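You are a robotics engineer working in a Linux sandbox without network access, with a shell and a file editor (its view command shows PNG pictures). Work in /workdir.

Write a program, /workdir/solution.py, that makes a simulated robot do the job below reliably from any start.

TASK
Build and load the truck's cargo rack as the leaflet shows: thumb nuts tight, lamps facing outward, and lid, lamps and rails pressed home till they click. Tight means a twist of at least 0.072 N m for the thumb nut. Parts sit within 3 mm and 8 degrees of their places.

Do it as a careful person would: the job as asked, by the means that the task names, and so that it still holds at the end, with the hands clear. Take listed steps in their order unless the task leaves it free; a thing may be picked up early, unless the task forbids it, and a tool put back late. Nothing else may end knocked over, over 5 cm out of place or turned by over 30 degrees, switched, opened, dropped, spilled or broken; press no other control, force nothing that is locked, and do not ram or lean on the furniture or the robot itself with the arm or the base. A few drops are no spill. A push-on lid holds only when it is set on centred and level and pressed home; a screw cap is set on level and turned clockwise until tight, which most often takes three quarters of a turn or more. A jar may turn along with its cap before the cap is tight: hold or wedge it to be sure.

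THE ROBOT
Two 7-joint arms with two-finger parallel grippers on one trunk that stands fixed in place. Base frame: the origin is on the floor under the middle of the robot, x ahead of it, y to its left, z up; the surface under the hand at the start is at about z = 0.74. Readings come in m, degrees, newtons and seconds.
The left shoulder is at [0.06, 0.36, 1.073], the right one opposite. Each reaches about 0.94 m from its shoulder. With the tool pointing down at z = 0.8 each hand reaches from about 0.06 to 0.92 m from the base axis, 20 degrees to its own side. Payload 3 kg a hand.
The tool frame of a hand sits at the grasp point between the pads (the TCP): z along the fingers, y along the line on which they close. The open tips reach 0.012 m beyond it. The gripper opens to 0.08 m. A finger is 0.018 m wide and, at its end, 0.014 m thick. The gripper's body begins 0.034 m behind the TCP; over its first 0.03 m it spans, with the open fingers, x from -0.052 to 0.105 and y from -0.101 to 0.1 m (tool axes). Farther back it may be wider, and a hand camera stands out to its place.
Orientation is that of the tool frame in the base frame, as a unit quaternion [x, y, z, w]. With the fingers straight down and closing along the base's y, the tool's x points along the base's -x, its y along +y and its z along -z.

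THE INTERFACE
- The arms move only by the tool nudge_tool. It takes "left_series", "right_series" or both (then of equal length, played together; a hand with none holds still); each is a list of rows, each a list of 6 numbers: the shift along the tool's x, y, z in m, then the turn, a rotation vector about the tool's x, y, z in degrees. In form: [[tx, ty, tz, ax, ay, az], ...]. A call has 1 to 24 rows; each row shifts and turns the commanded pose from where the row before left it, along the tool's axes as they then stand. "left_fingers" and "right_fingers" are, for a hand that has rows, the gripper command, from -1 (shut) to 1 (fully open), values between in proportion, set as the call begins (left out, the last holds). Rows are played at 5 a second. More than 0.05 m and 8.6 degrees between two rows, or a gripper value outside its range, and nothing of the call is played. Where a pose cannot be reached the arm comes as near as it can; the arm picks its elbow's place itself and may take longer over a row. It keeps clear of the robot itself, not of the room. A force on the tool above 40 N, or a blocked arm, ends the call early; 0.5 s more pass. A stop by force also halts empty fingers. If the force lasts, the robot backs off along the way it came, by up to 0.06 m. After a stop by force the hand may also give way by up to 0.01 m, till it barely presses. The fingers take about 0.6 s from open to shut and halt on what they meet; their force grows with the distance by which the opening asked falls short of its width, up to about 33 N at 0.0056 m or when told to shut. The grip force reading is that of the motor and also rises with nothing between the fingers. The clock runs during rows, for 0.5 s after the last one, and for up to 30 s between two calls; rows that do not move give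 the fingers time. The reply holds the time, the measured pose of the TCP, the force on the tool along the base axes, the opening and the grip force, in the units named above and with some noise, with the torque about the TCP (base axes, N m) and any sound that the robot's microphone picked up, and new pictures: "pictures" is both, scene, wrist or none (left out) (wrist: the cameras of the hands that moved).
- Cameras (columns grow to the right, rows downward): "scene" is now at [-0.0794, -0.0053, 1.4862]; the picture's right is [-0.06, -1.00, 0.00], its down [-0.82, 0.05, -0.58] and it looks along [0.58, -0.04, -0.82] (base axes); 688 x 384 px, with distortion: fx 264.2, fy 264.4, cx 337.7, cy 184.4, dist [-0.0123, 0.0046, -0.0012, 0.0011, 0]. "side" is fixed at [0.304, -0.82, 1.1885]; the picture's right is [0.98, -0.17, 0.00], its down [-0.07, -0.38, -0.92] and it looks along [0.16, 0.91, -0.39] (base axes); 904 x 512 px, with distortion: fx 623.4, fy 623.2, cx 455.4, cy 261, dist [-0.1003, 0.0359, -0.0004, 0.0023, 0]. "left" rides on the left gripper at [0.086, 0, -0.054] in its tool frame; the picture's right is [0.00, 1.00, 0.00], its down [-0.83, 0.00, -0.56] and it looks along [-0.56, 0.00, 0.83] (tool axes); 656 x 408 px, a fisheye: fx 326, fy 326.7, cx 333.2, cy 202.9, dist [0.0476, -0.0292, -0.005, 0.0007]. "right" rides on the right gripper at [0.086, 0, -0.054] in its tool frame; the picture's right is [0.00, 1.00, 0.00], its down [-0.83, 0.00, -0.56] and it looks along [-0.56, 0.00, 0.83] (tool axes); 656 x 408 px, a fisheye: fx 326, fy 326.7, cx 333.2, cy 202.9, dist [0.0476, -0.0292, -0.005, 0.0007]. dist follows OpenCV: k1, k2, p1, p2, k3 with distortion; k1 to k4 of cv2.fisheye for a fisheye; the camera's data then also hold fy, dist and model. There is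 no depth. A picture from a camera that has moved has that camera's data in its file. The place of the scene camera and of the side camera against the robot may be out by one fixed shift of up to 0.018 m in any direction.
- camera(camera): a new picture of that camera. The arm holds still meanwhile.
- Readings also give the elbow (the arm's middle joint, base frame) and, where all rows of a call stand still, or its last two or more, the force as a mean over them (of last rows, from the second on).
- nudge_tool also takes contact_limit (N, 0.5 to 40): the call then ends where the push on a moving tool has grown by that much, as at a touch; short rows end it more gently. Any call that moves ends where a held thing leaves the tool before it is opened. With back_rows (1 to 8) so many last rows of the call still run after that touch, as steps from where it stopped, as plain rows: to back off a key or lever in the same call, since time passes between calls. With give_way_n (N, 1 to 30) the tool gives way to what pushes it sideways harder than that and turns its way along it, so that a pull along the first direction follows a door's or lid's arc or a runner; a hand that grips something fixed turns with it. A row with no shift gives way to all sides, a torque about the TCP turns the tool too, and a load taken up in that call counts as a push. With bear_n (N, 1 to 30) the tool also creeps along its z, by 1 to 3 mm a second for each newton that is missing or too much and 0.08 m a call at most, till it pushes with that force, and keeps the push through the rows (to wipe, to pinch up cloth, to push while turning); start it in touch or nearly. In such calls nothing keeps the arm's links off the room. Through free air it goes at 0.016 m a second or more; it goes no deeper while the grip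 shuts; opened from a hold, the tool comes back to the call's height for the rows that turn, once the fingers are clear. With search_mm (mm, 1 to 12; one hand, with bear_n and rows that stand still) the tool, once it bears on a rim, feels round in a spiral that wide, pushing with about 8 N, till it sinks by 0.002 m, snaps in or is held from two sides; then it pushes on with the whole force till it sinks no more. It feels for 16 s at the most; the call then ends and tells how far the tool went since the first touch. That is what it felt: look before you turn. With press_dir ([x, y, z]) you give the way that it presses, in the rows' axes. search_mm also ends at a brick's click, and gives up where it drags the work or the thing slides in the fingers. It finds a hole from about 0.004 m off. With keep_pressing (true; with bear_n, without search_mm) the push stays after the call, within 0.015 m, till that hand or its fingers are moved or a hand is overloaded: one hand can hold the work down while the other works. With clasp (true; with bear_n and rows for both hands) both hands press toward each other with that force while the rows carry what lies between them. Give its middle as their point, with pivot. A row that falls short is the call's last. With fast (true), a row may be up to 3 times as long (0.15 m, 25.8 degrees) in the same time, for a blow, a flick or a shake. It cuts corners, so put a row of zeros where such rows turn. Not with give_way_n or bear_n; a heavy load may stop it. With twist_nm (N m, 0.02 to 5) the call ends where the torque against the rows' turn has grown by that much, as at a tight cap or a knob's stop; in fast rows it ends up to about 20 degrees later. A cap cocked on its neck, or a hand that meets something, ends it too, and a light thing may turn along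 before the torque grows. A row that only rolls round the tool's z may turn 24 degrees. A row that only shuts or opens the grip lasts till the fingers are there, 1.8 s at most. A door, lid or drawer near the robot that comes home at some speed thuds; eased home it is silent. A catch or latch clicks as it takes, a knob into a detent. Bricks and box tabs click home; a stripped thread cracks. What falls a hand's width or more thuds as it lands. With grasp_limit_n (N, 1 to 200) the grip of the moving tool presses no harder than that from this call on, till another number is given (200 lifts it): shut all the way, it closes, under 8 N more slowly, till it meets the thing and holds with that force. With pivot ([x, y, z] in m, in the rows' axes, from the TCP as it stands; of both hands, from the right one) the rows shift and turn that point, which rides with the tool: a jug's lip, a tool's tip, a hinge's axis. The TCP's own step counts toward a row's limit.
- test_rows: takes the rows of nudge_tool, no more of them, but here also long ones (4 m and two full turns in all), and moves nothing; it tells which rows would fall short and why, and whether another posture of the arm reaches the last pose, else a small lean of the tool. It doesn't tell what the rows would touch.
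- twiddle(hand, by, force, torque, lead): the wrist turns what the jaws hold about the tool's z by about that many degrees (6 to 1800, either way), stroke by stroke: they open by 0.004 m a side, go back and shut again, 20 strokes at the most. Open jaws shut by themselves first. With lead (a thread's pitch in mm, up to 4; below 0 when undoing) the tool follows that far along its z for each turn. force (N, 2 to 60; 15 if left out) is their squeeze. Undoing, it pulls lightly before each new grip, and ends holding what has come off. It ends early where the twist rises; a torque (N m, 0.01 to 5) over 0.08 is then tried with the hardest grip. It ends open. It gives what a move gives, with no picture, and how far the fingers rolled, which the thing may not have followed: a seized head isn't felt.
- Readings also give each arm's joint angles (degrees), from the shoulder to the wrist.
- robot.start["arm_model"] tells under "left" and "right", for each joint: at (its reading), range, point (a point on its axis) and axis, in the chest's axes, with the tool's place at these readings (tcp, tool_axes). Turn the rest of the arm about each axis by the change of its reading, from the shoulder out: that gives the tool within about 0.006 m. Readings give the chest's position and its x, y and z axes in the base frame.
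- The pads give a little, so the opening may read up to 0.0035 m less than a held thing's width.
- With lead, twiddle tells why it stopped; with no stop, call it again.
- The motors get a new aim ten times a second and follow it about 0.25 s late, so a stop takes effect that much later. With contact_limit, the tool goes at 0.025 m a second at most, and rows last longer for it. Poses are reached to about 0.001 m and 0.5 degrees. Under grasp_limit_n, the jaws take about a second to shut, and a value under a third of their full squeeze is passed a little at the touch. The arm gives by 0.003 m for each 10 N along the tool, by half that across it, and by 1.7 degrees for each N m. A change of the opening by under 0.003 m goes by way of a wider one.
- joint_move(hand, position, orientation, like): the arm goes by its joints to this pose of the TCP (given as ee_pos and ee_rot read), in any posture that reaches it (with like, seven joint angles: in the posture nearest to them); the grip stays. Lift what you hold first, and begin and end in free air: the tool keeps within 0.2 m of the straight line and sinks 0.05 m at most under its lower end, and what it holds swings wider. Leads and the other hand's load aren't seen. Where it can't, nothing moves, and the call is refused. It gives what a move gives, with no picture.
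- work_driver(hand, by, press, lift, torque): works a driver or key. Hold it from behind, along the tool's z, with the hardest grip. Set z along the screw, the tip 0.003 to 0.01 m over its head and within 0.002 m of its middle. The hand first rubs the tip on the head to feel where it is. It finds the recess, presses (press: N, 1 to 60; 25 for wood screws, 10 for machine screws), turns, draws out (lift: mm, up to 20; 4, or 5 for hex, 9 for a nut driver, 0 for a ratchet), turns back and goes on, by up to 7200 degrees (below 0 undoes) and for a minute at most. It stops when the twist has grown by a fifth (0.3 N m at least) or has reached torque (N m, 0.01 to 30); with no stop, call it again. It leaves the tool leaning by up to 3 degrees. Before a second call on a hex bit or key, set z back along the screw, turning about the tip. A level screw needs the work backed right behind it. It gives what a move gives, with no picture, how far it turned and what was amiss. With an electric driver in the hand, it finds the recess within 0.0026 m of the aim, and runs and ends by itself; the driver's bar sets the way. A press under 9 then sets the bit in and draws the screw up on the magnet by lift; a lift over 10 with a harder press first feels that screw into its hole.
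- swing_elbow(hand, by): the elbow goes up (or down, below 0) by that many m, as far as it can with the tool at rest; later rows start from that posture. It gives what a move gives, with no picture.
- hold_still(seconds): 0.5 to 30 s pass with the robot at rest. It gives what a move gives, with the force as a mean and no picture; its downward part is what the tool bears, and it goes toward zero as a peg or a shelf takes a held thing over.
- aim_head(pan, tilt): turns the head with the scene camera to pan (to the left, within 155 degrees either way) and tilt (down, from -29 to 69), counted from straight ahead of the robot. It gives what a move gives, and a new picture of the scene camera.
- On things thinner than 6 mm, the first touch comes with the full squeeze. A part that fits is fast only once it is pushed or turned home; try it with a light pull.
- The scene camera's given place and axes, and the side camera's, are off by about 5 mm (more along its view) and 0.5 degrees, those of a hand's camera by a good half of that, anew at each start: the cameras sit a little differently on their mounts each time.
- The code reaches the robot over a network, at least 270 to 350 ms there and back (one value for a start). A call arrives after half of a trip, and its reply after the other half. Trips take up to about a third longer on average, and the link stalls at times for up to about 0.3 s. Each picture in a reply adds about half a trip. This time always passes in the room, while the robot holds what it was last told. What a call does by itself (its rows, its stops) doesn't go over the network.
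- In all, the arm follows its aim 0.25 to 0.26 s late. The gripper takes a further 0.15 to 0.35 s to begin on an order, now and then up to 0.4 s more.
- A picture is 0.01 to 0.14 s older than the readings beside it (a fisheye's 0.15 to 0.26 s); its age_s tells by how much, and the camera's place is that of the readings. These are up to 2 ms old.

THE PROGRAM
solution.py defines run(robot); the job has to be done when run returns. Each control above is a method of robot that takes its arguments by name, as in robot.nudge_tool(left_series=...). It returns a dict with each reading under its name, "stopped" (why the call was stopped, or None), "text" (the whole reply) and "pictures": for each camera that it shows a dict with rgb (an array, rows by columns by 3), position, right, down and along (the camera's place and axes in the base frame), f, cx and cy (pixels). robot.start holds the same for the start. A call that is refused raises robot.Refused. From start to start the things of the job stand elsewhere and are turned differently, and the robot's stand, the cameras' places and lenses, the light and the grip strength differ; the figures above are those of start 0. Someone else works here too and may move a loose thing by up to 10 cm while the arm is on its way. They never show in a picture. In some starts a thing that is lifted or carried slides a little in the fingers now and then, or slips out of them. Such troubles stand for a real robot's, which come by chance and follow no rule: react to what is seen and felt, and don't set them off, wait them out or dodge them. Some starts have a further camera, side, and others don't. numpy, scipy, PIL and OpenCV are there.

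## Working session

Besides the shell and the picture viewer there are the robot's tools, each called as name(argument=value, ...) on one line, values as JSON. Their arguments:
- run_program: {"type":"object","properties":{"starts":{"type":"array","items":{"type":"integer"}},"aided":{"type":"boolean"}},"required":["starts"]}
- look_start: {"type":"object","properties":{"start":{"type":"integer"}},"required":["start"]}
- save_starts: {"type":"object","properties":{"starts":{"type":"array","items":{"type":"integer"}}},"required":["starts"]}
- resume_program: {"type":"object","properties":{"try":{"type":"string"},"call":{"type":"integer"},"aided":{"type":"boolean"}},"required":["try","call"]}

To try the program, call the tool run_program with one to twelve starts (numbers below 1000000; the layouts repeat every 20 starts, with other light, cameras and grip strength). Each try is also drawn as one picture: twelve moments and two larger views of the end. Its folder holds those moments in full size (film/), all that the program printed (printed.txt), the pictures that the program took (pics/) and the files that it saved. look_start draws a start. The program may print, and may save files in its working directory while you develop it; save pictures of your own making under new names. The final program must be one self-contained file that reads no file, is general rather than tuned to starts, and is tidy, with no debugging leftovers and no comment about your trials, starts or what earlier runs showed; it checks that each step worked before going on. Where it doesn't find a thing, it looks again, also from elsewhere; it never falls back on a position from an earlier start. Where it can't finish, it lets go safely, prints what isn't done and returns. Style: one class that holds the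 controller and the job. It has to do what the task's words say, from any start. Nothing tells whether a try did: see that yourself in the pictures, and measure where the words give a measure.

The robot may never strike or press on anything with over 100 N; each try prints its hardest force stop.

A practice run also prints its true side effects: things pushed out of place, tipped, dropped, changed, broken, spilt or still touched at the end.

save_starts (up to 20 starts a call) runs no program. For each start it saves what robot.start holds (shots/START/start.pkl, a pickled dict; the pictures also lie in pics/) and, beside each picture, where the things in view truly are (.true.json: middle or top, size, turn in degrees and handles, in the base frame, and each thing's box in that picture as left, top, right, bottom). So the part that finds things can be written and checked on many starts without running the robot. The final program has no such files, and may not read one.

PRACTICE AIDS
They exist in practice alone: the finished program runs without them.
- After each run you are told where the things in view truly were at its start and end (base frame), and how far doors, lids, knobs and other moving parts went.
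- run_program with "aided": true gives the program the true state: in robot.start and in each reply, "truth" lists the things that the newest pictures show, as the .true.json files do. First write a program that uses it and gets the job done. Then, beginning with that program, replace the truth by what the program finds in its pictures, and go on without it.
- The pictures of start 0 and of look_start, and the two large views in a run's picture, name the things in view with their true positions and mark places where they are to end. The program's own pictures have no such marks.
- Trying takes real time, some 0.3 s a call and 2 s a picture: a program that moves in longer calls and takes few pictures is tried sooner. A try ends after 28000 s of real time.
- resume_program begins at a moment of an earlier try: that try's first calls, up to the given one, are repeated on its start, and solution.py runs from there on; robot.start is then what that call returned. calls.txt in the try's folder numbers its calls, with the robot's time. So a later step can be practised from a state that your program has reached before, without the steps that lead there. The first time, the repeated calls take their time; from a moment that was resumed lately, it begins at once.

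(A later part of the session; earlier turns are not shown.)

```bash
cd /workdir/runs; awk '/sweep/{c++} c==1' 016_start56/trace.txt | awk '/screwed/{exit} {print}' | cut -c1-330 | sed 's/the commanded pose.*//' | tail -22; echo; awk '/sweep/{c++} c==1' 014_start32/trace.txt | awk '/screwed/{exit} {print}' | cut -c1-330 | sed 's/the commanded pose.*//' | tail -16
```

```text
66 t209/433 nudge left=14 twist_n=0.1 -> [568.2,104.0,791.1] F[-0.5,-0.7,0.4] M[0.13,-0.07,0.0] w20.7 q3,7=[49,-142]
67 t210/435 nudge left=2 fingers=-0.28 -> [568.5,104.2,792.2] F[-0.11,-0.13,-1.14] M[0.03,-0.02,-0.04] w28.4 q3,7=[49,-142]
68 t214/437 nudge left=13 -> [569.8,106.1,790.0] F[-0.1,0.1,-0.7] M[0.0,0.01,-0.05] w28.4 q3,7=[2,88]
69 t215/439 nudge left=2 fingers=-1.0 -> [569.4,105.7,790.2] F[-0.33,0.14,0.53] M[0.01,0.01,0.02] w20.7 q3,7=[2,88]
70 t219/450 nudge left=14 twist_n=0.1 -> [568.0,104.8,789.6] F[-0.5,0.7,0.6] M[-0.01,0.01,0.01] w20.6 q3,7=[48,-142]
71 t221/453 nudge left=2 fingers=-0.28 -> [568.1,104.8,789.6] F[-0.05,-0.09,-0.12] M[-0.03,0.01,-0.01] w28.8 q3,7=[48,-142]
72 t224/456 nudge left=13 -> [569.2,104.7,790.3] F[0.9,-0.5,0.8] M[0.01,0.02,0.0] w28.8 q3,7=[3,89]
73 t226/458 nudge left=2 fingers=-1.0 -> [569.4,104.7,790.1] F[0.18,-0.03,-0.06] M[0.0,0.06,-0.02] w20.7 q3,7=[3,89]
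74 t232/469 nudge left=24 twist_n=0.1 -> [569.9,104.0,789.7] F[1.1,-0.3,0.4] M[-0.08,0.06,0.05] w20.6 q3,7=[34,-56]
75 t233/472 nudge left=2 fingers=-0.28 -> [569.9,104.1,790.8] F[-0.22,-0.32,-0.73] M[0.05,0.01,0.02] w29.0 q3,7=[34,-56]
76 t236/474 nudge left=9 -> [570.5,105.2,790.2] F[-0.1,-0.2,-0.3] M[0.0,0.03,-0.02] w29.0 q3,7=[3,89]
77 t238/476 nudge left=2 fingers=-1.0 -> [570.3,105.1,790.1] F[-0.08,0.16,0.16] M[-0.04,0.03,-0.02] w21.1 q3,7=[3,89]
78 t243/488 nudge left=24 twist_n=0.1 -> [568.7,104.9,789.9] F[-0.3,1.7,0.0] M[-0.04,0.02,-0.06] w21.1 q3,7=[32,-47] | stopped in row 24 (left hand): the torque grew by the amount asked; 
79 t247/494 nudge left=12 twist_n=0.14 -> [569.0,105.0,789.9] F[-0.7,0.3,0.2] M[-0.01,-0.02,-0.02] w20.4 q3,7=[34,-60] | stopped in row 8 (left hand): the torque grew by the amount asked; 
80 t248/498 nudge left=12 twist_n=0.14 -> [569.0,105.0,789.9] F[0.5,0.2,-0.3] M[-0.04,-0.01,-0.14] w20.4 q3,7=[35,-61] | stopped in row 3 (left hand): the torque grew by the amount asked; 
81 t250/499 nudge left=2 fingers=-0.28 -> [569.0,105.0,789.9] F[0.22,0.11,-0.31] M[0.02,-0.02,0.02] w28.3 q3,7=[35,-61]
82 t253/501 nudge left=9 -> [569.1,104.2,789.8] F[0.0,-0.5,0.0] M[0.06,-0.03,-0.02] w28.3 q3,7=[2,90]
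83 t254/503 nudge left=2 fingers=-1.0 -> [569.3,104.4,789.3] F[0.08,0.3,0.32] M[0.05,0.03,0.05] w20.5 q3,7=[2,89]
84 t256/505 nudge left=24 twist_n=0.1 -> [569.2,104.4,789.3] F[0.0,-0.4,0.1] M[-0.03,-0.03,-0.02] w20.4 q3,7=[2,89] | stopped in row 2 (left hand): the torque grew by the amount asked; 
85 t257/507 nudge left=12 twist_n=0.14 -> [569.2,104.3,789.3] F[-0.3,-0.5,-1.2] M[0.0,-0.01,-0.04] w20.4 q3,7=[2,88] | stopped in row 2 (left hand): the torque grew by the amount asked; 
86 t258/510 nudge left=12 twist_n=0.14 -> [569.2,104.3,789.3] F[1.1,-0.6,0.6] M[0.0,-0.01,-0.12] w20.4 q3,7=[3,87] | stopped in row 2 (left hand): the torque grew by the amount asked; 
87 t260/512 nudge left=2 fingers=-0.28 -> [569.2,104.3,789.3] F[0.03,0.09,-0.13] M[0.0,-0.02,-0.01] w28.6 q3,7=[3,87]

64 t217/453 nudge left=13 -> [619.6,75.6,789.2] F[0.4,-0.8,-0.5] M[-0.02,0.01,-0.05] w28.7 q3,7=[-9,81]
65 t219/455 nudge left=2 fingers=-1.0 -> [619.3,75.1,789.3] F[-0.39,-0.34,0.14] M[-0.01,0.02,-0.04] w20.8 q3,7=[-9,80]
66 t225/466 nudge left=24 twist_n=0.1 bear_n=8 -> [619.1,74.0,789.0] F[-4.2,0.4,9.6] M[0.05,0.06,-0.02] w20.8 q3,7=[23,-64]
67 t228/469 nudge left=2 fingers=-0.28 -> [619.0,74.0,789.0] F[0.09,-0.01,0.15] M[-0.01,0.02,0.03] w29.1 q3,7=[23,-64]
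68 t230/471 nudge left=9 -> [618.6,76.5,788.7] F[-0.5,0.8,0.2] M[-0.03,-0.02,-0.03] w29.1 q3,7=[-9,80]
69 t232/473 nudge left=2 fingers=-1.0 -> [618.5,76.1,788.6] F[-0.09,-0.1,0.08] M[0.0,0.01,0.01] w20.7 q3,7=[-8,80]
70 t238/485 nudge left=24 twist_n=0.1 bear_n=8 -> [618.0,74.0,788.4] F[-0.7,0.3,-0.2] M[-0.02,-0.02,-0.01] w20.7 q3,7=[20,-51] | stopped in row 23 (left hand): the torque grew by the amount asked; 
71 t241/490 nudge left=12 twist_n=0.14 -> [618.2,73.8,788.3] F[1.2,-1.1,0.6] M[0.06,-0.02,0.03] w20.6 q3,7=[23,-61] | stopped in row 7 (left hand): the torque grew by the amount asked; 
72 t242/492 nudge left=12 twist_n=0.14 -> [618.1,73.8,788.3] F[0.3,-0.1,-0.4] M[0.02,-0.04,-0.04] w20.6 q3,7=[23,-62] | stopped in row 3 (left hand): the torque grew by the amount asked; 
73 t244/493 nudge left=2 fingers=-0.28 -> [618.1,73.8,788.3] F[0.01,0.0,-0.15] M[-0.03,-0.02,-0.02] w28.5 q3,7=[23,-62]
74 t247/495 nudge left=9 -> [619.0,75.2,790.2] F[0.7,-0.2,-0.3] M[0.0,-0.02,-0.01] w28.5 q3,7=[-9,81]
75 t248/496 nudge left=2 fingers=-1.0 -> [618.5,75.1,790.1] F[-0.62,0.68,0.18] M[0.01,-0.07,0.03] w21.1 q3,7=[-9,81]
76 t250/498 nudge left=24 twist_n=0.1 bear_n=8 -> [618.6,75.1,790.1] F[0.1,0.6,-1.1] M[0.05,0.01,-0.05] w21.1 q3,7=[-8,80] | stopped in row 2 (left hand): the torque grew by the amount asked; 
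77 t251/499 nudge left=12 twist_n=0.14 -> [618.5,75.2,790.1] F[-0.8,-0.6,-0.2] M[-0.12,-0.02,-0.03] w21.1 q3,7=[-8,79] | stopped in row 2 (left hand): the torque grew by the amount asked; 
78 t252/502 nudge left=12 twist_n=0.14 -> [618.5,75.2,790.1] F[1.1,0.1,0.2] M[0.06,0.03,-0.06] w21.1 q3,7=[-8,79] | stopped in row 2 (left hand): the torque grew by the amount asked; 
79 t254/503 nudge left=2 fingers=-0.28 -> [618.3,75.3,789.9] F[-0.07,-0.09,-0.03] M[-0.03,-0.01,0.03] w29.0 q3,7=[-8,79]
```

```bash
cd /workdir; ls dev; wc -l dev/p*.py; cat dev/mk.sh
```

```text
a1.py
a2.py
a3.py
a4.py
ba.py
bank.py
base.py
c1.py
c2.py
cal1.pkl
cal1.py
cal2.py
cal3.py
cal4.py
calib.pkl
col.py
d1.txt
d2.txt
deckfit.pkl
det.py
det0.pkl
det1.pkl
det105.pkl
det106.pkl
det108.pkl
det112.pkl
det113.pkl
det115.pkl
det117.pkl
det119.pkl
det2.pkl
det3.pkl
dv.py
e1.py
e2.py
e3.py
e4.py
e5.py
ed.py
ev.py
fake.py
fdeck.py
fparts.py
geo.py
lg.py
mk.sh
old
p1.py
p2.py
p3.py
p4.py
p5.py
rd.py
shape.py
sm.py
sw.py
t1.py
t2.py
t3.py
t4.py
u1.py
v0.py
which.py
wrap.py
x0.py
x1.py
x2.py
x3.py
x4.py
x5.py
  203 dev/p1.py
  186 dev/p2.py
  192 dev/p3.py
  204 dev/p4.py
  672 dev/p5.py
 1457 total
#!/bin/bash
# mk.sh [devfile]: build solution.py; with a dev file, add the logging wrapper; without, strip the notes
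cd /workdir/dev
if [ -n "$1" ]; then cat p1.py p2.py p3.py p4.py p5.py wrap.py which.py $1 > ../solution.py; else cat p1.py p2.py p3.py p4.py p5.py | grep -v '^ *note(' > ../solution.py; fi
python3 -m py_compile ../solution.py && wc -l ../solution.py
```

```bash
cd /workdir/dev; cat p5*.py | sed -n 1,520p
```

```text
# ---------------------------------------------------------------- the job

TRAVEL = 0.125          # height of the TCP over the table on the way
GIVE = 0.37 * MM        # how far the arm yields to each newton
THREAD = 4.3 * MM       # how far a nut goes down its stud
LEAD = 0.8 * MM / 360   # for each degree
FIRM_TWIST = 0.14
CLASH = 30              # the effort of a pose in which the hand touches something
FOLDED, STRETCHED = 0.232, 0.712    # how near to its shoulder a wrist can be, and how far
TRIES = 6


class Setback(Exception):
    """A step hasn't gone as it should."""


class RackBuilder:
    def __init__(self, robot):
        self.robot = robot
        self.reading = dict(robot.start)
        self.hands = [Bag(name=name, side=side, shoulder=np.array([0.06, 0.36 * side, 1.073]), parked=False,
                          pressed=False, camera=Bag(pose=MOUNT), wood=np.array([130, 110, 85], np.float32))
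                      for name, side in (('left', 1), ('right', -1))]
        for hand in self.hands:
            hand.aim = self.tool(hand)
        self.table = 0.74
        self.deck = None
        self.scene = []
        self.cells = TABLE + [0, 0, self.table]
        self.boards = np.zeros((0, 3))
        self.spots = []
        self.mishaps = []
        self.lost_at = np.array([0.5, 0, 0.74])
        self.clicks = 0
        self.done = set()

    # ------------------------------------------------------------ moving

    def tool(self, hand):
        pose = frame(self.reading[hand.name + '_ee_pos'])
        pose[:3, :3] = Rotation.from_quat(self.reading[hand.name + '_ee_rot']).as_matrix()
        return pose

    def width(self, hand):
        return self.reading[hand.name + '_gripper_width']

    def support(self, hand):
        return self.reading[hand.name + '_ft_force'][2]

    def order(self, control, **arguments):
        try:
            return getattr(self.robot, control)(**arguments)
        except self.robot.Refused as refusal:
            raise Setback('a move was refused: %s' % refusal)

    def mishap(self, hand, pose, what):
        """Remembers a pose in which something went wrong, so that the next plan differs."""
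        self.mishaps.append((hand, self.aloft(pose)))
        return Setback(what)

    def play(self, series, **options):
        """Plays the rows of one or both hands, and keeps track of the poses that they are told and of clicks."""
        reply = self.order('nudge_tool', **{hand.name + '_series': rows for hand, rows in series}, **options)
        self.reading.update(reply)
        heard = str(reply.get('heard', ''))
        self.clicks += heard.count('snap') - heard.count('pop')
        for hand, rows in series:
            hand.parked = False
            for row in rows:
                hand.aim = hand.aim @ twist(row * ROW_UNITS)
            miss = untwist(inv(hand.aim) @ self.tool(hand))
            hand.astray = norm(miss[:3]) > 0.008 or norm(miss[3:]) > 4 * DEG
            if reply['stopped']:
                hand.aim = self.tool(hand)
            elif 'bear_n' in options:
                hand.aim = raised(self.tool(hand), -GIVE * max(self.support(hand), 0))
            elif np.any(rows):
                hand.aim = hand.aim @ twist(miss * (1 if hand.astray or hand.pressed else 0.25))
            hand.pressed = 'bear_n' in options or hand.pressed and not np.any(rows)
        return reply

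    def nudge(self, hand, rows, opening=None, **options):
        if opening is not None:
            options[hand.name + '_fingers'] = float(np.clip(opening / 0.04 - 1, -1, 1))
        return self.play([(hand, rows)], **options)

    def move(self, hand, *goals, opening=None, look=False):
        """Goes through the goals in straight lines; with look, returns a view from the last one."""
        calls = [[]]
        for start, goal in zip([hand.aim, *goals], goals):
            rows = eased(hand, start, goal)
            if len(calls[-1]) + len(rows) > 22:
                calls.append([])
            calls[-1] += rows
        for rows in calls:
            last = look and rows is calls[-1]
            long = (norm(np.reshape(rows, (-1, 2, 3)), axis=2) > [0.048, 8.4]).any()
            reply = self.nudge(hand, rows + STILL * 2 * last, opening, fast=bool(long),
                               pictures='wrist' if last else 'none')
            if reply['stopped'] and self.width(hand) < 2 * MM:
                raise Setback(reply['stopped'])
            if reply['stopped'] or hand.astray:
                raise self.mishap(hand, goals[-1], reply['stopped'] or 'the hand fell short of its goal')
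        return view_of(reply, hand) if look else None

    def feel(self, hand, goal, limit):
        """Goes slowly to the goal; tells whether the hand met that force on the way."""
        count = int(np.clip(norm(goal[:3, 3] - hand.aim[:3, 3]) / 0.005, 1, 23)) + 1
        rows = rows_of(between(hand, hand.aim, goal, np.linspace(0, 1, count + 1)))
        stopped = self.nudge(hand, rows, contact_limit=limit)['stopped']
        if hand.astray and not stopped:
            raise self.mishap(hand, goal, 'the hand fell short of its goal')
        return bool(stopped)

    def push(self, hand, force, way):
        """Sinks by about so much till it bears with that force, giving way to the sides."""
        for _ in range(3):
            reply = self.nudge(hand, STILL * min(10 + int(way / 0.003), 24), bear_n=force, give_way_n=1,
                               press_dir=(-hand.aim[2, :3]).tolist())
            if reply['stopped'] or self.support(hand) > 0.45 * force:
                return

    def aloft(self, tool):
        return raised(tool, max(0, self.table + TRAVEL - tool[2, 3]))

    def route(self, hand, start, goal):
        """Poses that lead up from a start, clear of the leaflets and of the own shoulder, and down to a goal."""
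        def room(stops):
            return min(min(clearance(pose, boxes, self.boards), stretch(hand, pose) - FOLDED)
                       for a, b in zip(stops, stops[1:]) for pose in between(hand, a, b, np.linspace(0.1, 0.9, 9)))

        loads = [apply(t.pose, t.model.corners) for t in self.scene if t.hand is hand]
        boxes = np.array([*hand_boxes(0, 0.08), *[(load.min(0), load.max(0)) for load in loads]])
        up, over = self.aloft(start), self.aloft(goal)
        ways = [[up, over]]
        ways += [[up, frame((x, 0, 0)) @ between(hand, up, over, [0.5])[0], over] for x in (0.06, 0.12)]
        ways += [[up, frame((x, 0, 0)) @ up, frame((x, 0, 0)) @ over, over] for x in (-0.06, -0.12)]
        stops = [start, *max(ways, key=room), goal]
        return [b for a, b in zip(stops, stops[1:]) if not np.allclose(a, b, atol=2e-3)] or [goal]

    def travel(self, hand, goal, **options):
        self.make_way(hand)
        return self.move(hand, *self.route(hand, hand.aim, goal), **options)

    def make_way(self, hand):
        """Takes the other hand away, and brings this one's elbow back up if it has wandered."""
        self.park(self.hands[hand is self.hands[0]])
        tool = self.tool(hand)
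        if tool[2, 3] > self.table + TRAVEL - 0.01 and swivel(hand, tool, self.reading[hand.name + '_elbow']) > 0.1:
            note('elbow', swivel(hand, tool, self.reading[hand.name + '_elbow']))
            self.reading.update(self.order('swing_elbow', hand=hand.name, by=0.3))
            hand.aim = self.tool(hand)
            note('elbow', swivel(hand, tool, self.reading[hand.name + '_elbow']), untwist(inv(tool) @ hand.aim) / spread(1, 1))

    def park(self, hand):
        """Takes a hand high up, where the other can pass under it."""
        if not hand.parked:
            place = [0.46, 0.45 * hand.side, 1.3]
            try:
                self.move(hand, *self.route(hand, hand.aim, frame(place) @ DOWN))
            except Setback:
                self.reading.update(self.order('joint_move', hand=hand.name, position=place, orientation=[0, 1, 0, 0],
                                               like=[-13, -25, 0, 110, 0, 95, -13]))
                hand.aim = self.tool(hand)
            hand.parked = True

    # ------------------------------------------------------------ planning

    def obstacles(self, but=None):
        return np.concatenate([self.boards] + [surface(t) for t in self.scene if t is not but and not t.hand])

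    def effort(self, hand, tool, boxes, points):
        """What speaks against a pose of a hand; infinite where it won't do."""
        room, lean = tool_yaw(hand, tool)[1], 180 - tilt(tool)
        near, far = sorted(stretch(hand, pose) for pose in (tool, self.aloft(tool)))
        if room < 12 + lean / 2 or near < FOLDED or far > STRETCHED or lowest(tool, boxes) < self.table + MM:
            return np.inf
        gap = clearance(tool, boxes, points) / MM
        strain = 100 * max(0, FOLDED + 0.05 - near, far - STRETCHED + 0.05) + ((164 - room) / 120) ** 2
        failed = sum(np.exp(-norm(untwist(inv(pose) @ self.aloft(tool)) / spread(15, 20)) ** 2)
                     for other, pose in self.mishaps if other is hand)
        return (max(0, 10 - gap) ** 2 / 10 + CLASH * (gap < 0.3) + strain + 20 * failed
                + hand.parked * 0.25 + max(0, -tool[1, 3] * hand.side) * 5)

    def plan(self, part, goals):
        """The best hand and grip to bring a part to one of the goals, which come with a cost of their own."""
        points = self.obstacles(but=part)
        best = Bag(part=part, cost=np.inf, effort=np.inf)
        for grip in sorted(grips(part, self.table), key=lambda grip: grip.cost):
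            boxes = [hand_boxes(grip.width, grip.width + more * MM) for more in (10, 4)]
            for hand in self.hands:
                pick = grip.cost + self.effort(hand, part.pose @ grip.onset, boxes[0], points)
                for goal, cost in goals:
                    if pick + cost < best.cost:
                        effort = pick + self.effort(hand, goal @ grip.pose, boxes[1], points)
                        if effort + cost < best.cost:
                            best = Bag(part=part, hand=hand, grip=grip, goal=goal, cost=effort + cost, effort=effort)
        return best

    def plan_aside(self, part):
        """The best way to bring a part to a free spot on the table, as far toward upright as a hand can."""
        taken = self.obstacles(but=part)[:, :2]

        def free(spot):
            return min(norm(taken - spot[:2], axis=1).min(), 0.13) - norm(spot[:2] - [0.52, 0]) / 8

        spots = sorted(self.spots, key=free)[-3:] if 0 in part.kind.levels else []
        return self.plan(part, [(raised(frame(spot, yaw) @ rest, fall * MM), tilt(rest) / 2 + fall)
                                for rest in part.kind.rests if tilt(rest) < tilt(part.pose) + 45
                                for fall in (0, 5, 11) for spot in spots for yaw in range(0, 360, 45)])

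    def rehearse(self, way):
        """Asks the robot whether the hand can go to the part and on to the goal."""
        hand = way.hand
        self.make_way(hand)
        stops = [hand.aim]
        for tool in (way.part.pose @ way.grip.onset, way.goal @ way.grip.pose):
            stops += self.route(hand, stops[-1], tool)
            rows = [row for a, b in zip(stops, stops[1:]) for row in rows_of(between(hand, a, b, (0, 0.5, 1)))]
            if 'fall short' in self.order('test_rows', **{hand.name + '_series': rows})['text']:
                self.mishap(hand, stops[-1], 'out of reach')
                return False
        return True

    def sweep(self, point, opening):
        """The hand that can turn best over a point, and the longest run of headings that are free to it."""
        boxes, points = hand_boxes(opening, opening), self.obstacles()
        points = points[norm(points[:, :2] - point[:2], axis=1) > 12 * MM]
        options = []
        for hand in self.hands:
            yaws = easy_yaw(hand, point) + np.arange(-132, 133, 12)
            costs = np.array([self.effort(hand, frame(point, yaw) @ DOWN, boxes, points) for yaw in yaws])
            runs, count = ndimage.label(costs < 12)
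            options += [(costs[runs == k].min() - (runs == k).sum() / 2, hand, yaws[runs == k])
                        for k in range(1, count + 1)]
        return min(options, key=lambda option: option[0], default=(0, None, []))[1:]

    # ------------------------------------------------------------ looking

    def survey(self):
        """Pictures of the whole table from both hands, taken from above the leaflets."""
        views = []
        for x, y in ((0.52, 0.115), (0.68, 0.115), (0.36, 0.115), (0.36, -0.115), (0.52, -0.115), (0.68, -0.115)):
            ways = [(hand, hand.aim, frame((x, y + 0.215 * hand.side, 1.04)) @ DOWN @ frame(pitch=15 if x < 0.6 else 10))
                    for hand in self.hands]
            count = max(len(eased(*way)) for way in ways) + 2
            reply = self.play([(way[0], eased(*way, count) + STILL * 2) for way in ways], fast=True, pictures='wrist',
                              left_fingers=1, right_fingers=1)
            views += [view_of(reply, hand) for hand in self.hands]
        return views

    def look_round(self, point):
        """Close pictures of a place from three sides."""
        point = np.r_[max(point[0], 0.24), point[1], self.table + TRAVEL]
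        hand, yaws = self.sweep(point, 0.08)
        return [self.travel(hand, frame(point, yaw) @ DOWN, opening=0.08, look=True)
                for yaw in (np.linspace(yaws[0], yaws[-1], 7)[[1, 3, 5]] if hand else [])]

    def standing(self, sort, tries, views, scene):
        """Things of a kind that stand upright as they are laid out, best first."""
        return discover(sort, tries, views, scene, self.cells + [0, 0, sort.levels[0]], sort.rests[0],
                        spread((5, 5, 1), (0, 0, 15)))

    def find_deck(self, views):
        """The lines on the deck repeat, so fits from all round compete unless the first is very good."""
        for deck in self.standing(PLATFORM, 4, views, [])[:1]:
            for size in (1, 0.6):
                starts = [deck.pose @ frame((x * size * MM, y * size * MM, 0), yaw * size + half) for x, y, yaw, half
                          in product((-8, 0, 8), (-9, 0, 9), (-4, 0, 4), (0, 180)) if not (half and x)]
                if deck.score < 0.6:
                    deck.score = settle(deck, starts, best_views(views, deck, 4), [], spread((5, 5, 1), (0, 0, 5)), 8)
            if deck.score > 0.3:
                return deck
        raise Setback('the deck is not in sight')

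    def calibrate(self, views):
        """Finds how each camera sits on its hand, from the pads and the deck, and the table's height."""
        pairs = []
        for hand in self.hands:
            own = [view for view in views if view.hand is hand]
            mean = Bag(**{**vars(own[0]), 'image': np.mean([view.image for view in own], 0)})
            pairs.append((mean, mean.fingers[0]))
            results = []
            for shift in np.mgrid[-3:4:6, -5:6:5, -6:7:6].reshape(3, -1).T:
                hand.camera.pose = MOUNT @ frame(shift * MM)
                share = fit(pairs[-1:], [(hand.camera, spread(4, 0))], [], (12, 8, 5, 3, 2))
                results.append((share, hand.camera.pose))
            hand.camera.pose = max(results, key=lambda result: result[0])[1]
        self.deck = self.find_deck(views)
        fit(pairs * 3 + [(view, self.deck) for view in views],
            [(self.deck, spread((10, 10, 3), (0, 0, 5)))] + [(hand.camera, spread(4, 0.4)) for hand in self.hands],
            [], (8, 6, 4, 3, 2, 2))
        self.table = self.deck.pose[2, 3]
        self.scene = [self.deck]

    def take_stock(self):
        """Finds the deck, the leaflets and the parts as they are laid out."""
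        views = self.survey()
        self.calibrate(views)
        self.cells, self.boards = table_top(views, self.table)
        for sort in KINDS.values():
            count = sum(step[0] is sort for step in STEPS)
            for part in [t for t in self.standing(sort, count + 5, views, self.scene) if t.score > 0.25][:count]:
                level = min(self.table + sort.levels, key=lambda z: abs(z - part.pose[2, 3]))
                part.pose = raised(part.pose, level - part.pose[2, 3])
                note('found', sort.name, part.score, part.pose[:3, 3], heading(part.pose))
                self.scene.append(part)
                if level == self.table:
                    self.spots.append(part.pose[:3, 3])
        self.find_missing(views)

    def take_stock_again(self):
        """Looks over the table anew, and searches for each loose part that isn't where it was."""
        views = self.survey()
        try:
            self.follow_deck(best_views(views, self.deck, 4))
        except Setback:
            pose = self.find_deck(views).pose
            pose = pose @ frame(yaw=180 * (pose[:3, 0] @ self.deck.pose[:3, 0] < 0))
            self.deck.pose = raised(pose, self.table - pose[2, 3])
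            self.follow_deck(best_views(views, self.deck, 4))
        for part in [t for t in self.scene[1:] if t.step is None]:
            pose = part.pose
            score = settle(part, [pose], best_views(views, part, 4), self.scene, spread((2, 2, 0), (0, 0, 5)), 5)
            note('known', part.kind.name, score)
            if score < 0.3 or part.doubtful:
                self.forget(part)
        self.find_missing(views)

    def find_missing(self, views):
        for sort in KINDS.values():
            for _ in range(sum(step[0] is sort for step in STEPS) - sum(t.kind is sort for t in self.scene)):
                self.search(sort, views)

    def forget(self, part):
        self.scene = [t for t in self.scene if t is not part]
        self.done.discard(part.step)

    def vacant(self, sort):
        """The first step for that kind that has no part yet."""
        return min(k for k, step in enumerate(STEPS) if step[0] is sort and all(t.step != k for t in self.scene))

    def ground(self):
        cells = self.cells.copy()
        cells[over_deck(self.deck, cells), 2] += TOP * MM
        return cells

    def guesses(self, sort, views, tries):
        """Where and how a missing part may rest, on the table, on the deck or in its place; best first."""
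        limits = spread(5, (8, 8, 12 * bool(sort.period)))
        found = [part for rest in sort.rests
                 for part in discover(sort, tries, views, self.scene, self.ground(), rest, limits)]
        goal = self.deck.pose @ STEPS[self.vacant(sort)][1]
        part = new_thing(sort, goal)
        part.score = settle(part, [goal, raised(goal, 5 * MM)], best_views(views, part, 4), self.scene,
                            spread((1, 1, 3), 2), 6)
        return best_first(found + [part])

    def examine(self, sort, point):
        """Works out from close by whether a missing part is about there and how it lies, and enters it."""
        views = self.look_round(point)
        found = [part for part in self.guesses(sort, views, 3) if norm(middle_of(part)[:2] - point[:2]) < 0.08]
        if views and not (found and found[0].score > 0.5):
            row, column = np.maximum((point - TABLE[0, 0])[:2] / CELL - 24, 0).astype(int)
            found = best_first(found + [tumbled(sort, views, self.scene, self.ground()[row:row + 48, column:column + 48])])
        note('examine', sort.name, point, *[np.r_[t.score, middle_of(t) * 1000, t.pose[2, :3]] for t in found[:3]])
        if not found or found[0].score < 0.27:
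            return None
        part, step = found[0], self.vacant(sort)
        part.examined = True
        self.scene.append(part)
        if is_at(part, self.deck.pose @ STEPS[step][1]):
            self.mount(part, step, STEPS[step][1])
        else:
            part.steady = bed(part, self.table)
        return part

    def search(self, sort, views):
        """Examines the places where a missing part seems to be, where a hand last lost a part, and the deck."""
        points = [middle_of(guess) for guess in self.guesses(sort, views, 4) if guess.score > 0.2]
        points = points[:1] + [self.lost_at, self.deck.pose[:3, 3]] + points[1:4]
        for k, point in enumerate(points):
            if all(norm((point - other)[:2]) > 0.04 for other in points[:k]) and self.examine(sort, point):
                return

    def follow_deck(self, views, wide=False):
        """The deck stands loose: measures where it is now, and moves what is on it along."""
        deck, before = self.deck, self.deck.pose
        pairs, limits = [(view, deck) for view in views], spread((2, 2, 0.1), (0.02, 0.02, 1))
        results = [(fit(pairs, [(deck, limits)], self.scene, (8, 5, 3, 2, 2)), deck.pose)]
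        if views and (wide or results[0][0] < 0.42):
            pivot = views[0].tool[:3, 3] if len(views) == 1 else before[:3, 3]
            for shift in np.array([(0, 0, 0), (7, 0, 0), (-7, 0, 0), (0, 7, 0), (0, -7, 0)]) * MM:
                for yaw in range(-16, 17, 4):
                    deck.pose = frame(pivot + shift, yaw) @ frame(-pivot) @ before
                    results.append((fit(pairs, [(deck, 3 * limits)], self.scene, (14, 10, 6, 3, 2)), deck.pose))
        share, deck.pose = max(results, key=lambda result: result[0])
        note('deck', share, untwist(inv(before) @ deck.pose) / spread(1, 1))
        if share < 0.33:
            deck.pose = before
            raise Setback('the deck is not where it was')
        for part in self.scene[1:]:
            if part.step is not None:
                part.pose = deck.pose @ part.place

    def sight(self, part, view):
        """Measures where a loose part lies from close by."""
        before, turn = part.pose, bool(part.kind.period)
        limits = spread((3, 3, 0), (0, 0, 8 * turn)) if tilt(before) < 1 else spread(0.7, 0.5)
        score = settle(part, [before], [view], self.scene, limits, 8)
        if score < 0.45 and not part.examined:
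            starts = [before @ frame((x * MM, y * MM, 0), yaw * turn)
                      for x, y, yaw in np.mgrid[-5:6:5, -5:6:5, -12:13:12].reshape(3, -1).T]
            score = settle(part, [part.pose] + starts, [view], self.scene, limits, 8)
        note('look', score, untwist(inv(before) @ part.pose) / spread(1, 1))
        if score < (0.25 if part.examined else 0.36):
            raise Setback('the %s is not where it was' % part.kind.name)

    def sight_held(self, part, view, wide):
        """Measures how a part sits between the pads: as it was gripped, slid down or, with wide, slid along."""
        before, turn = part.gripped, bool(part.kind.period)
        score = settle(part, [before], [view], self.scene, spread((0.5, 0.5, 0.3), (0.4, 0.4, 0.6 * turn)), 4)
        firm, down = part.pose, -view.tool[2, :3]
        shifts = [down * z for z in (2, 4, 6, 8, 10)]
        if wide:
            shifts += [down * z + [x, 0, 0] for x in (-9, -6, -3, 3, 6, 9) for z in (0, 4)]
        slid = settle(part, [frame(shift * MM) @ before for shift in shifts], [view], self.scene,
                      spread((0.6, 0.6, 2), (1, 1, turn)), 5)
        moved = middle_of(part) - apply(before, part.model.middle)
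        note('held', score, untwist(firm @ inv(before)) / spread(1, 1), slid, moved / MM)
        if slid < score + 0.07 or (moved @ down < 2 * MM and not wide):
            part.pose = firm

    def agreement(self, part, views):
        """How well the pictures show a mounted part in its place."""
        pose = part.pose
        score = settle(part, [pose], views, self.scene, spread((0.5, 0.5, 2), (0.2, 0.2, 2)), 6)
        note('check', score, untwist(inv(pose) @ part.pose) / spread(1, 1), part.kind.name)
        part.pose = pose
        return score

    def verify(self, part, views):
        """Makes sure that a part sits in its place, from more sides where the first pictures leave doubt."""
        if self.agreement(part, views) < 0.25:
            views = self.look_round(middle_of(part))
            self.follow_deck(views)
            if self.agreement(part, views) < 0.15:
                self.forget(part)
                raise Setback('the %s is not in its place' % part.kind.name)

    # ------------------------------------------------------------ handling

    def pick(self, way):
        part, hand, grip = way.part, way.hand, way.grip
        part.doubtful = True
        note('PART', part.kind.name, hand.name, way.cost, part.pose[:3, 3], np.r_[tilt(part.pose), 180 - tilt(part.pose @ grip.pose), 180 - tilt(way.goal @ grip.pose)])
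        self.sight(part, self.travel(hand, self.aloft(part.pose @ grip.onset), opening=grip.width + 10 * MM, look=True))
        tool = part.pose @ grip.onset
        self.move(hand, raised(tool, max(self.table + 0.075 - tool[2, 3], 0.02)))
        if self.feel(hand, tool, 3) and self.tool(hand)[2, 3] > tool[2, 3] + 2.5 * MM:
            raise self.mishap(hand, tool, 'the hand met something above the %s' % part.kind.name)
        self.nudge(hand, STILL * 2, 0)
        slip = inv(self.tool(hand)) @ tool
        note('grip', (self.width(hand) - grip.width) / MM, untwist(slip) / spread(1, 1))
        if abs(self.width(hand) + 0.7 * MM - grip.width) > (2.5 * MM if part.steady else 0.6 * grip.width):
            raise self.mishap(hand, tool, 'the fingers did not get the %s' % part.kind.name)
        if over_deck(self.deck, middle_of(part)) and self.feel(hand, raised(tool, 0.015), 2.5):
            raise self.mishap(hand, tool, 'the %s is caught on the deck' % part.kind.name)
        part.home, part.width, part.hand = tool @ inv(grip.pose), self.width(hand), hand
        part.pose = part.gripped = frame(slip[:3, 3] * [1, 0, 1]) @ inv(grip.pose)

    def let_go(self, part, pose):
        hand, part.hand, part.pose = part.hand, None, pose
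        self.nudge(hand, STILL * 2, self.width(hand) + 4.7 * MM)

    def set_down(self, part, goal):
        hand, tool = part.hand, goal @ inv(part.pose)
        self.travel(hand, raised(tool, 0.025))
        self.feel(hand, raised(tool, -0.003), 2.5)
        self.let_go(part, goal)
        self.move(hand, self.aloft(hand.aim))

    def set_aside(self, way):
        part = way.part
        self.pick(way)
        self.set_down(part, way.goal)
        self.forget(part)
        if not self.examine(part.kind, middle_of(part)):
            raise Setback('the %s is not where it was set down' % part.kind.name)

    def mount(self, part, step, place):
        part.pose, part.step, part.place, part.doubtful = self.deck.pose @ place, step, place, False

    def insert(self, part, place):
        """Brings a held part down into its place on the deck, and presses it in if it is to click."""
        hand, sort, clicks = part.hand, part.kind, self.clicks
        entry = sort.entry - 5 * MM * np.isclose(place[2, 3], 27 * MM)

        def seat(x=0, y=0):
            return self.deck.pose @ frame((x * MM, y * MM, 0)) @ place @ inv(part.pose)

        def height():
            note('at', untwist(inv(seat()) @ self.tool(hand)) / spread(1, 1), self.clicks - clicks)
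            if abs(self.width(hand) - part.width) > 3 * MM:
                raise Setback('the %s has left the fingers' % sort.name)
            return self.tool(hand)[2, 3] - seat()[2, 3]

        view = self.travel(hand, raised(seat(), entry + 0.014), look=True)
        for attempt, shift in enumerate([(0, 0)] * 3 + [(1.5, 0), (-1.5, 0), (0, 1.5), (0, -1.5)]):
            self.follow_deck([view])
            self.sight_held(part, view, wide=attempt == 2)
            self.move(hand, raised(seat(*shift), entry + 0.004))
            self.push(hand, 6, entry)
            for force in (16, 26):
                stuck = self.clicks <= clicks if sort.click else 5.5 * MM < height() < entry - 3 * MM
                if stuck:
                    self.push(hand, force, 0)
            if height() < entry - 3 * MM or self.clicks > clicks:
```

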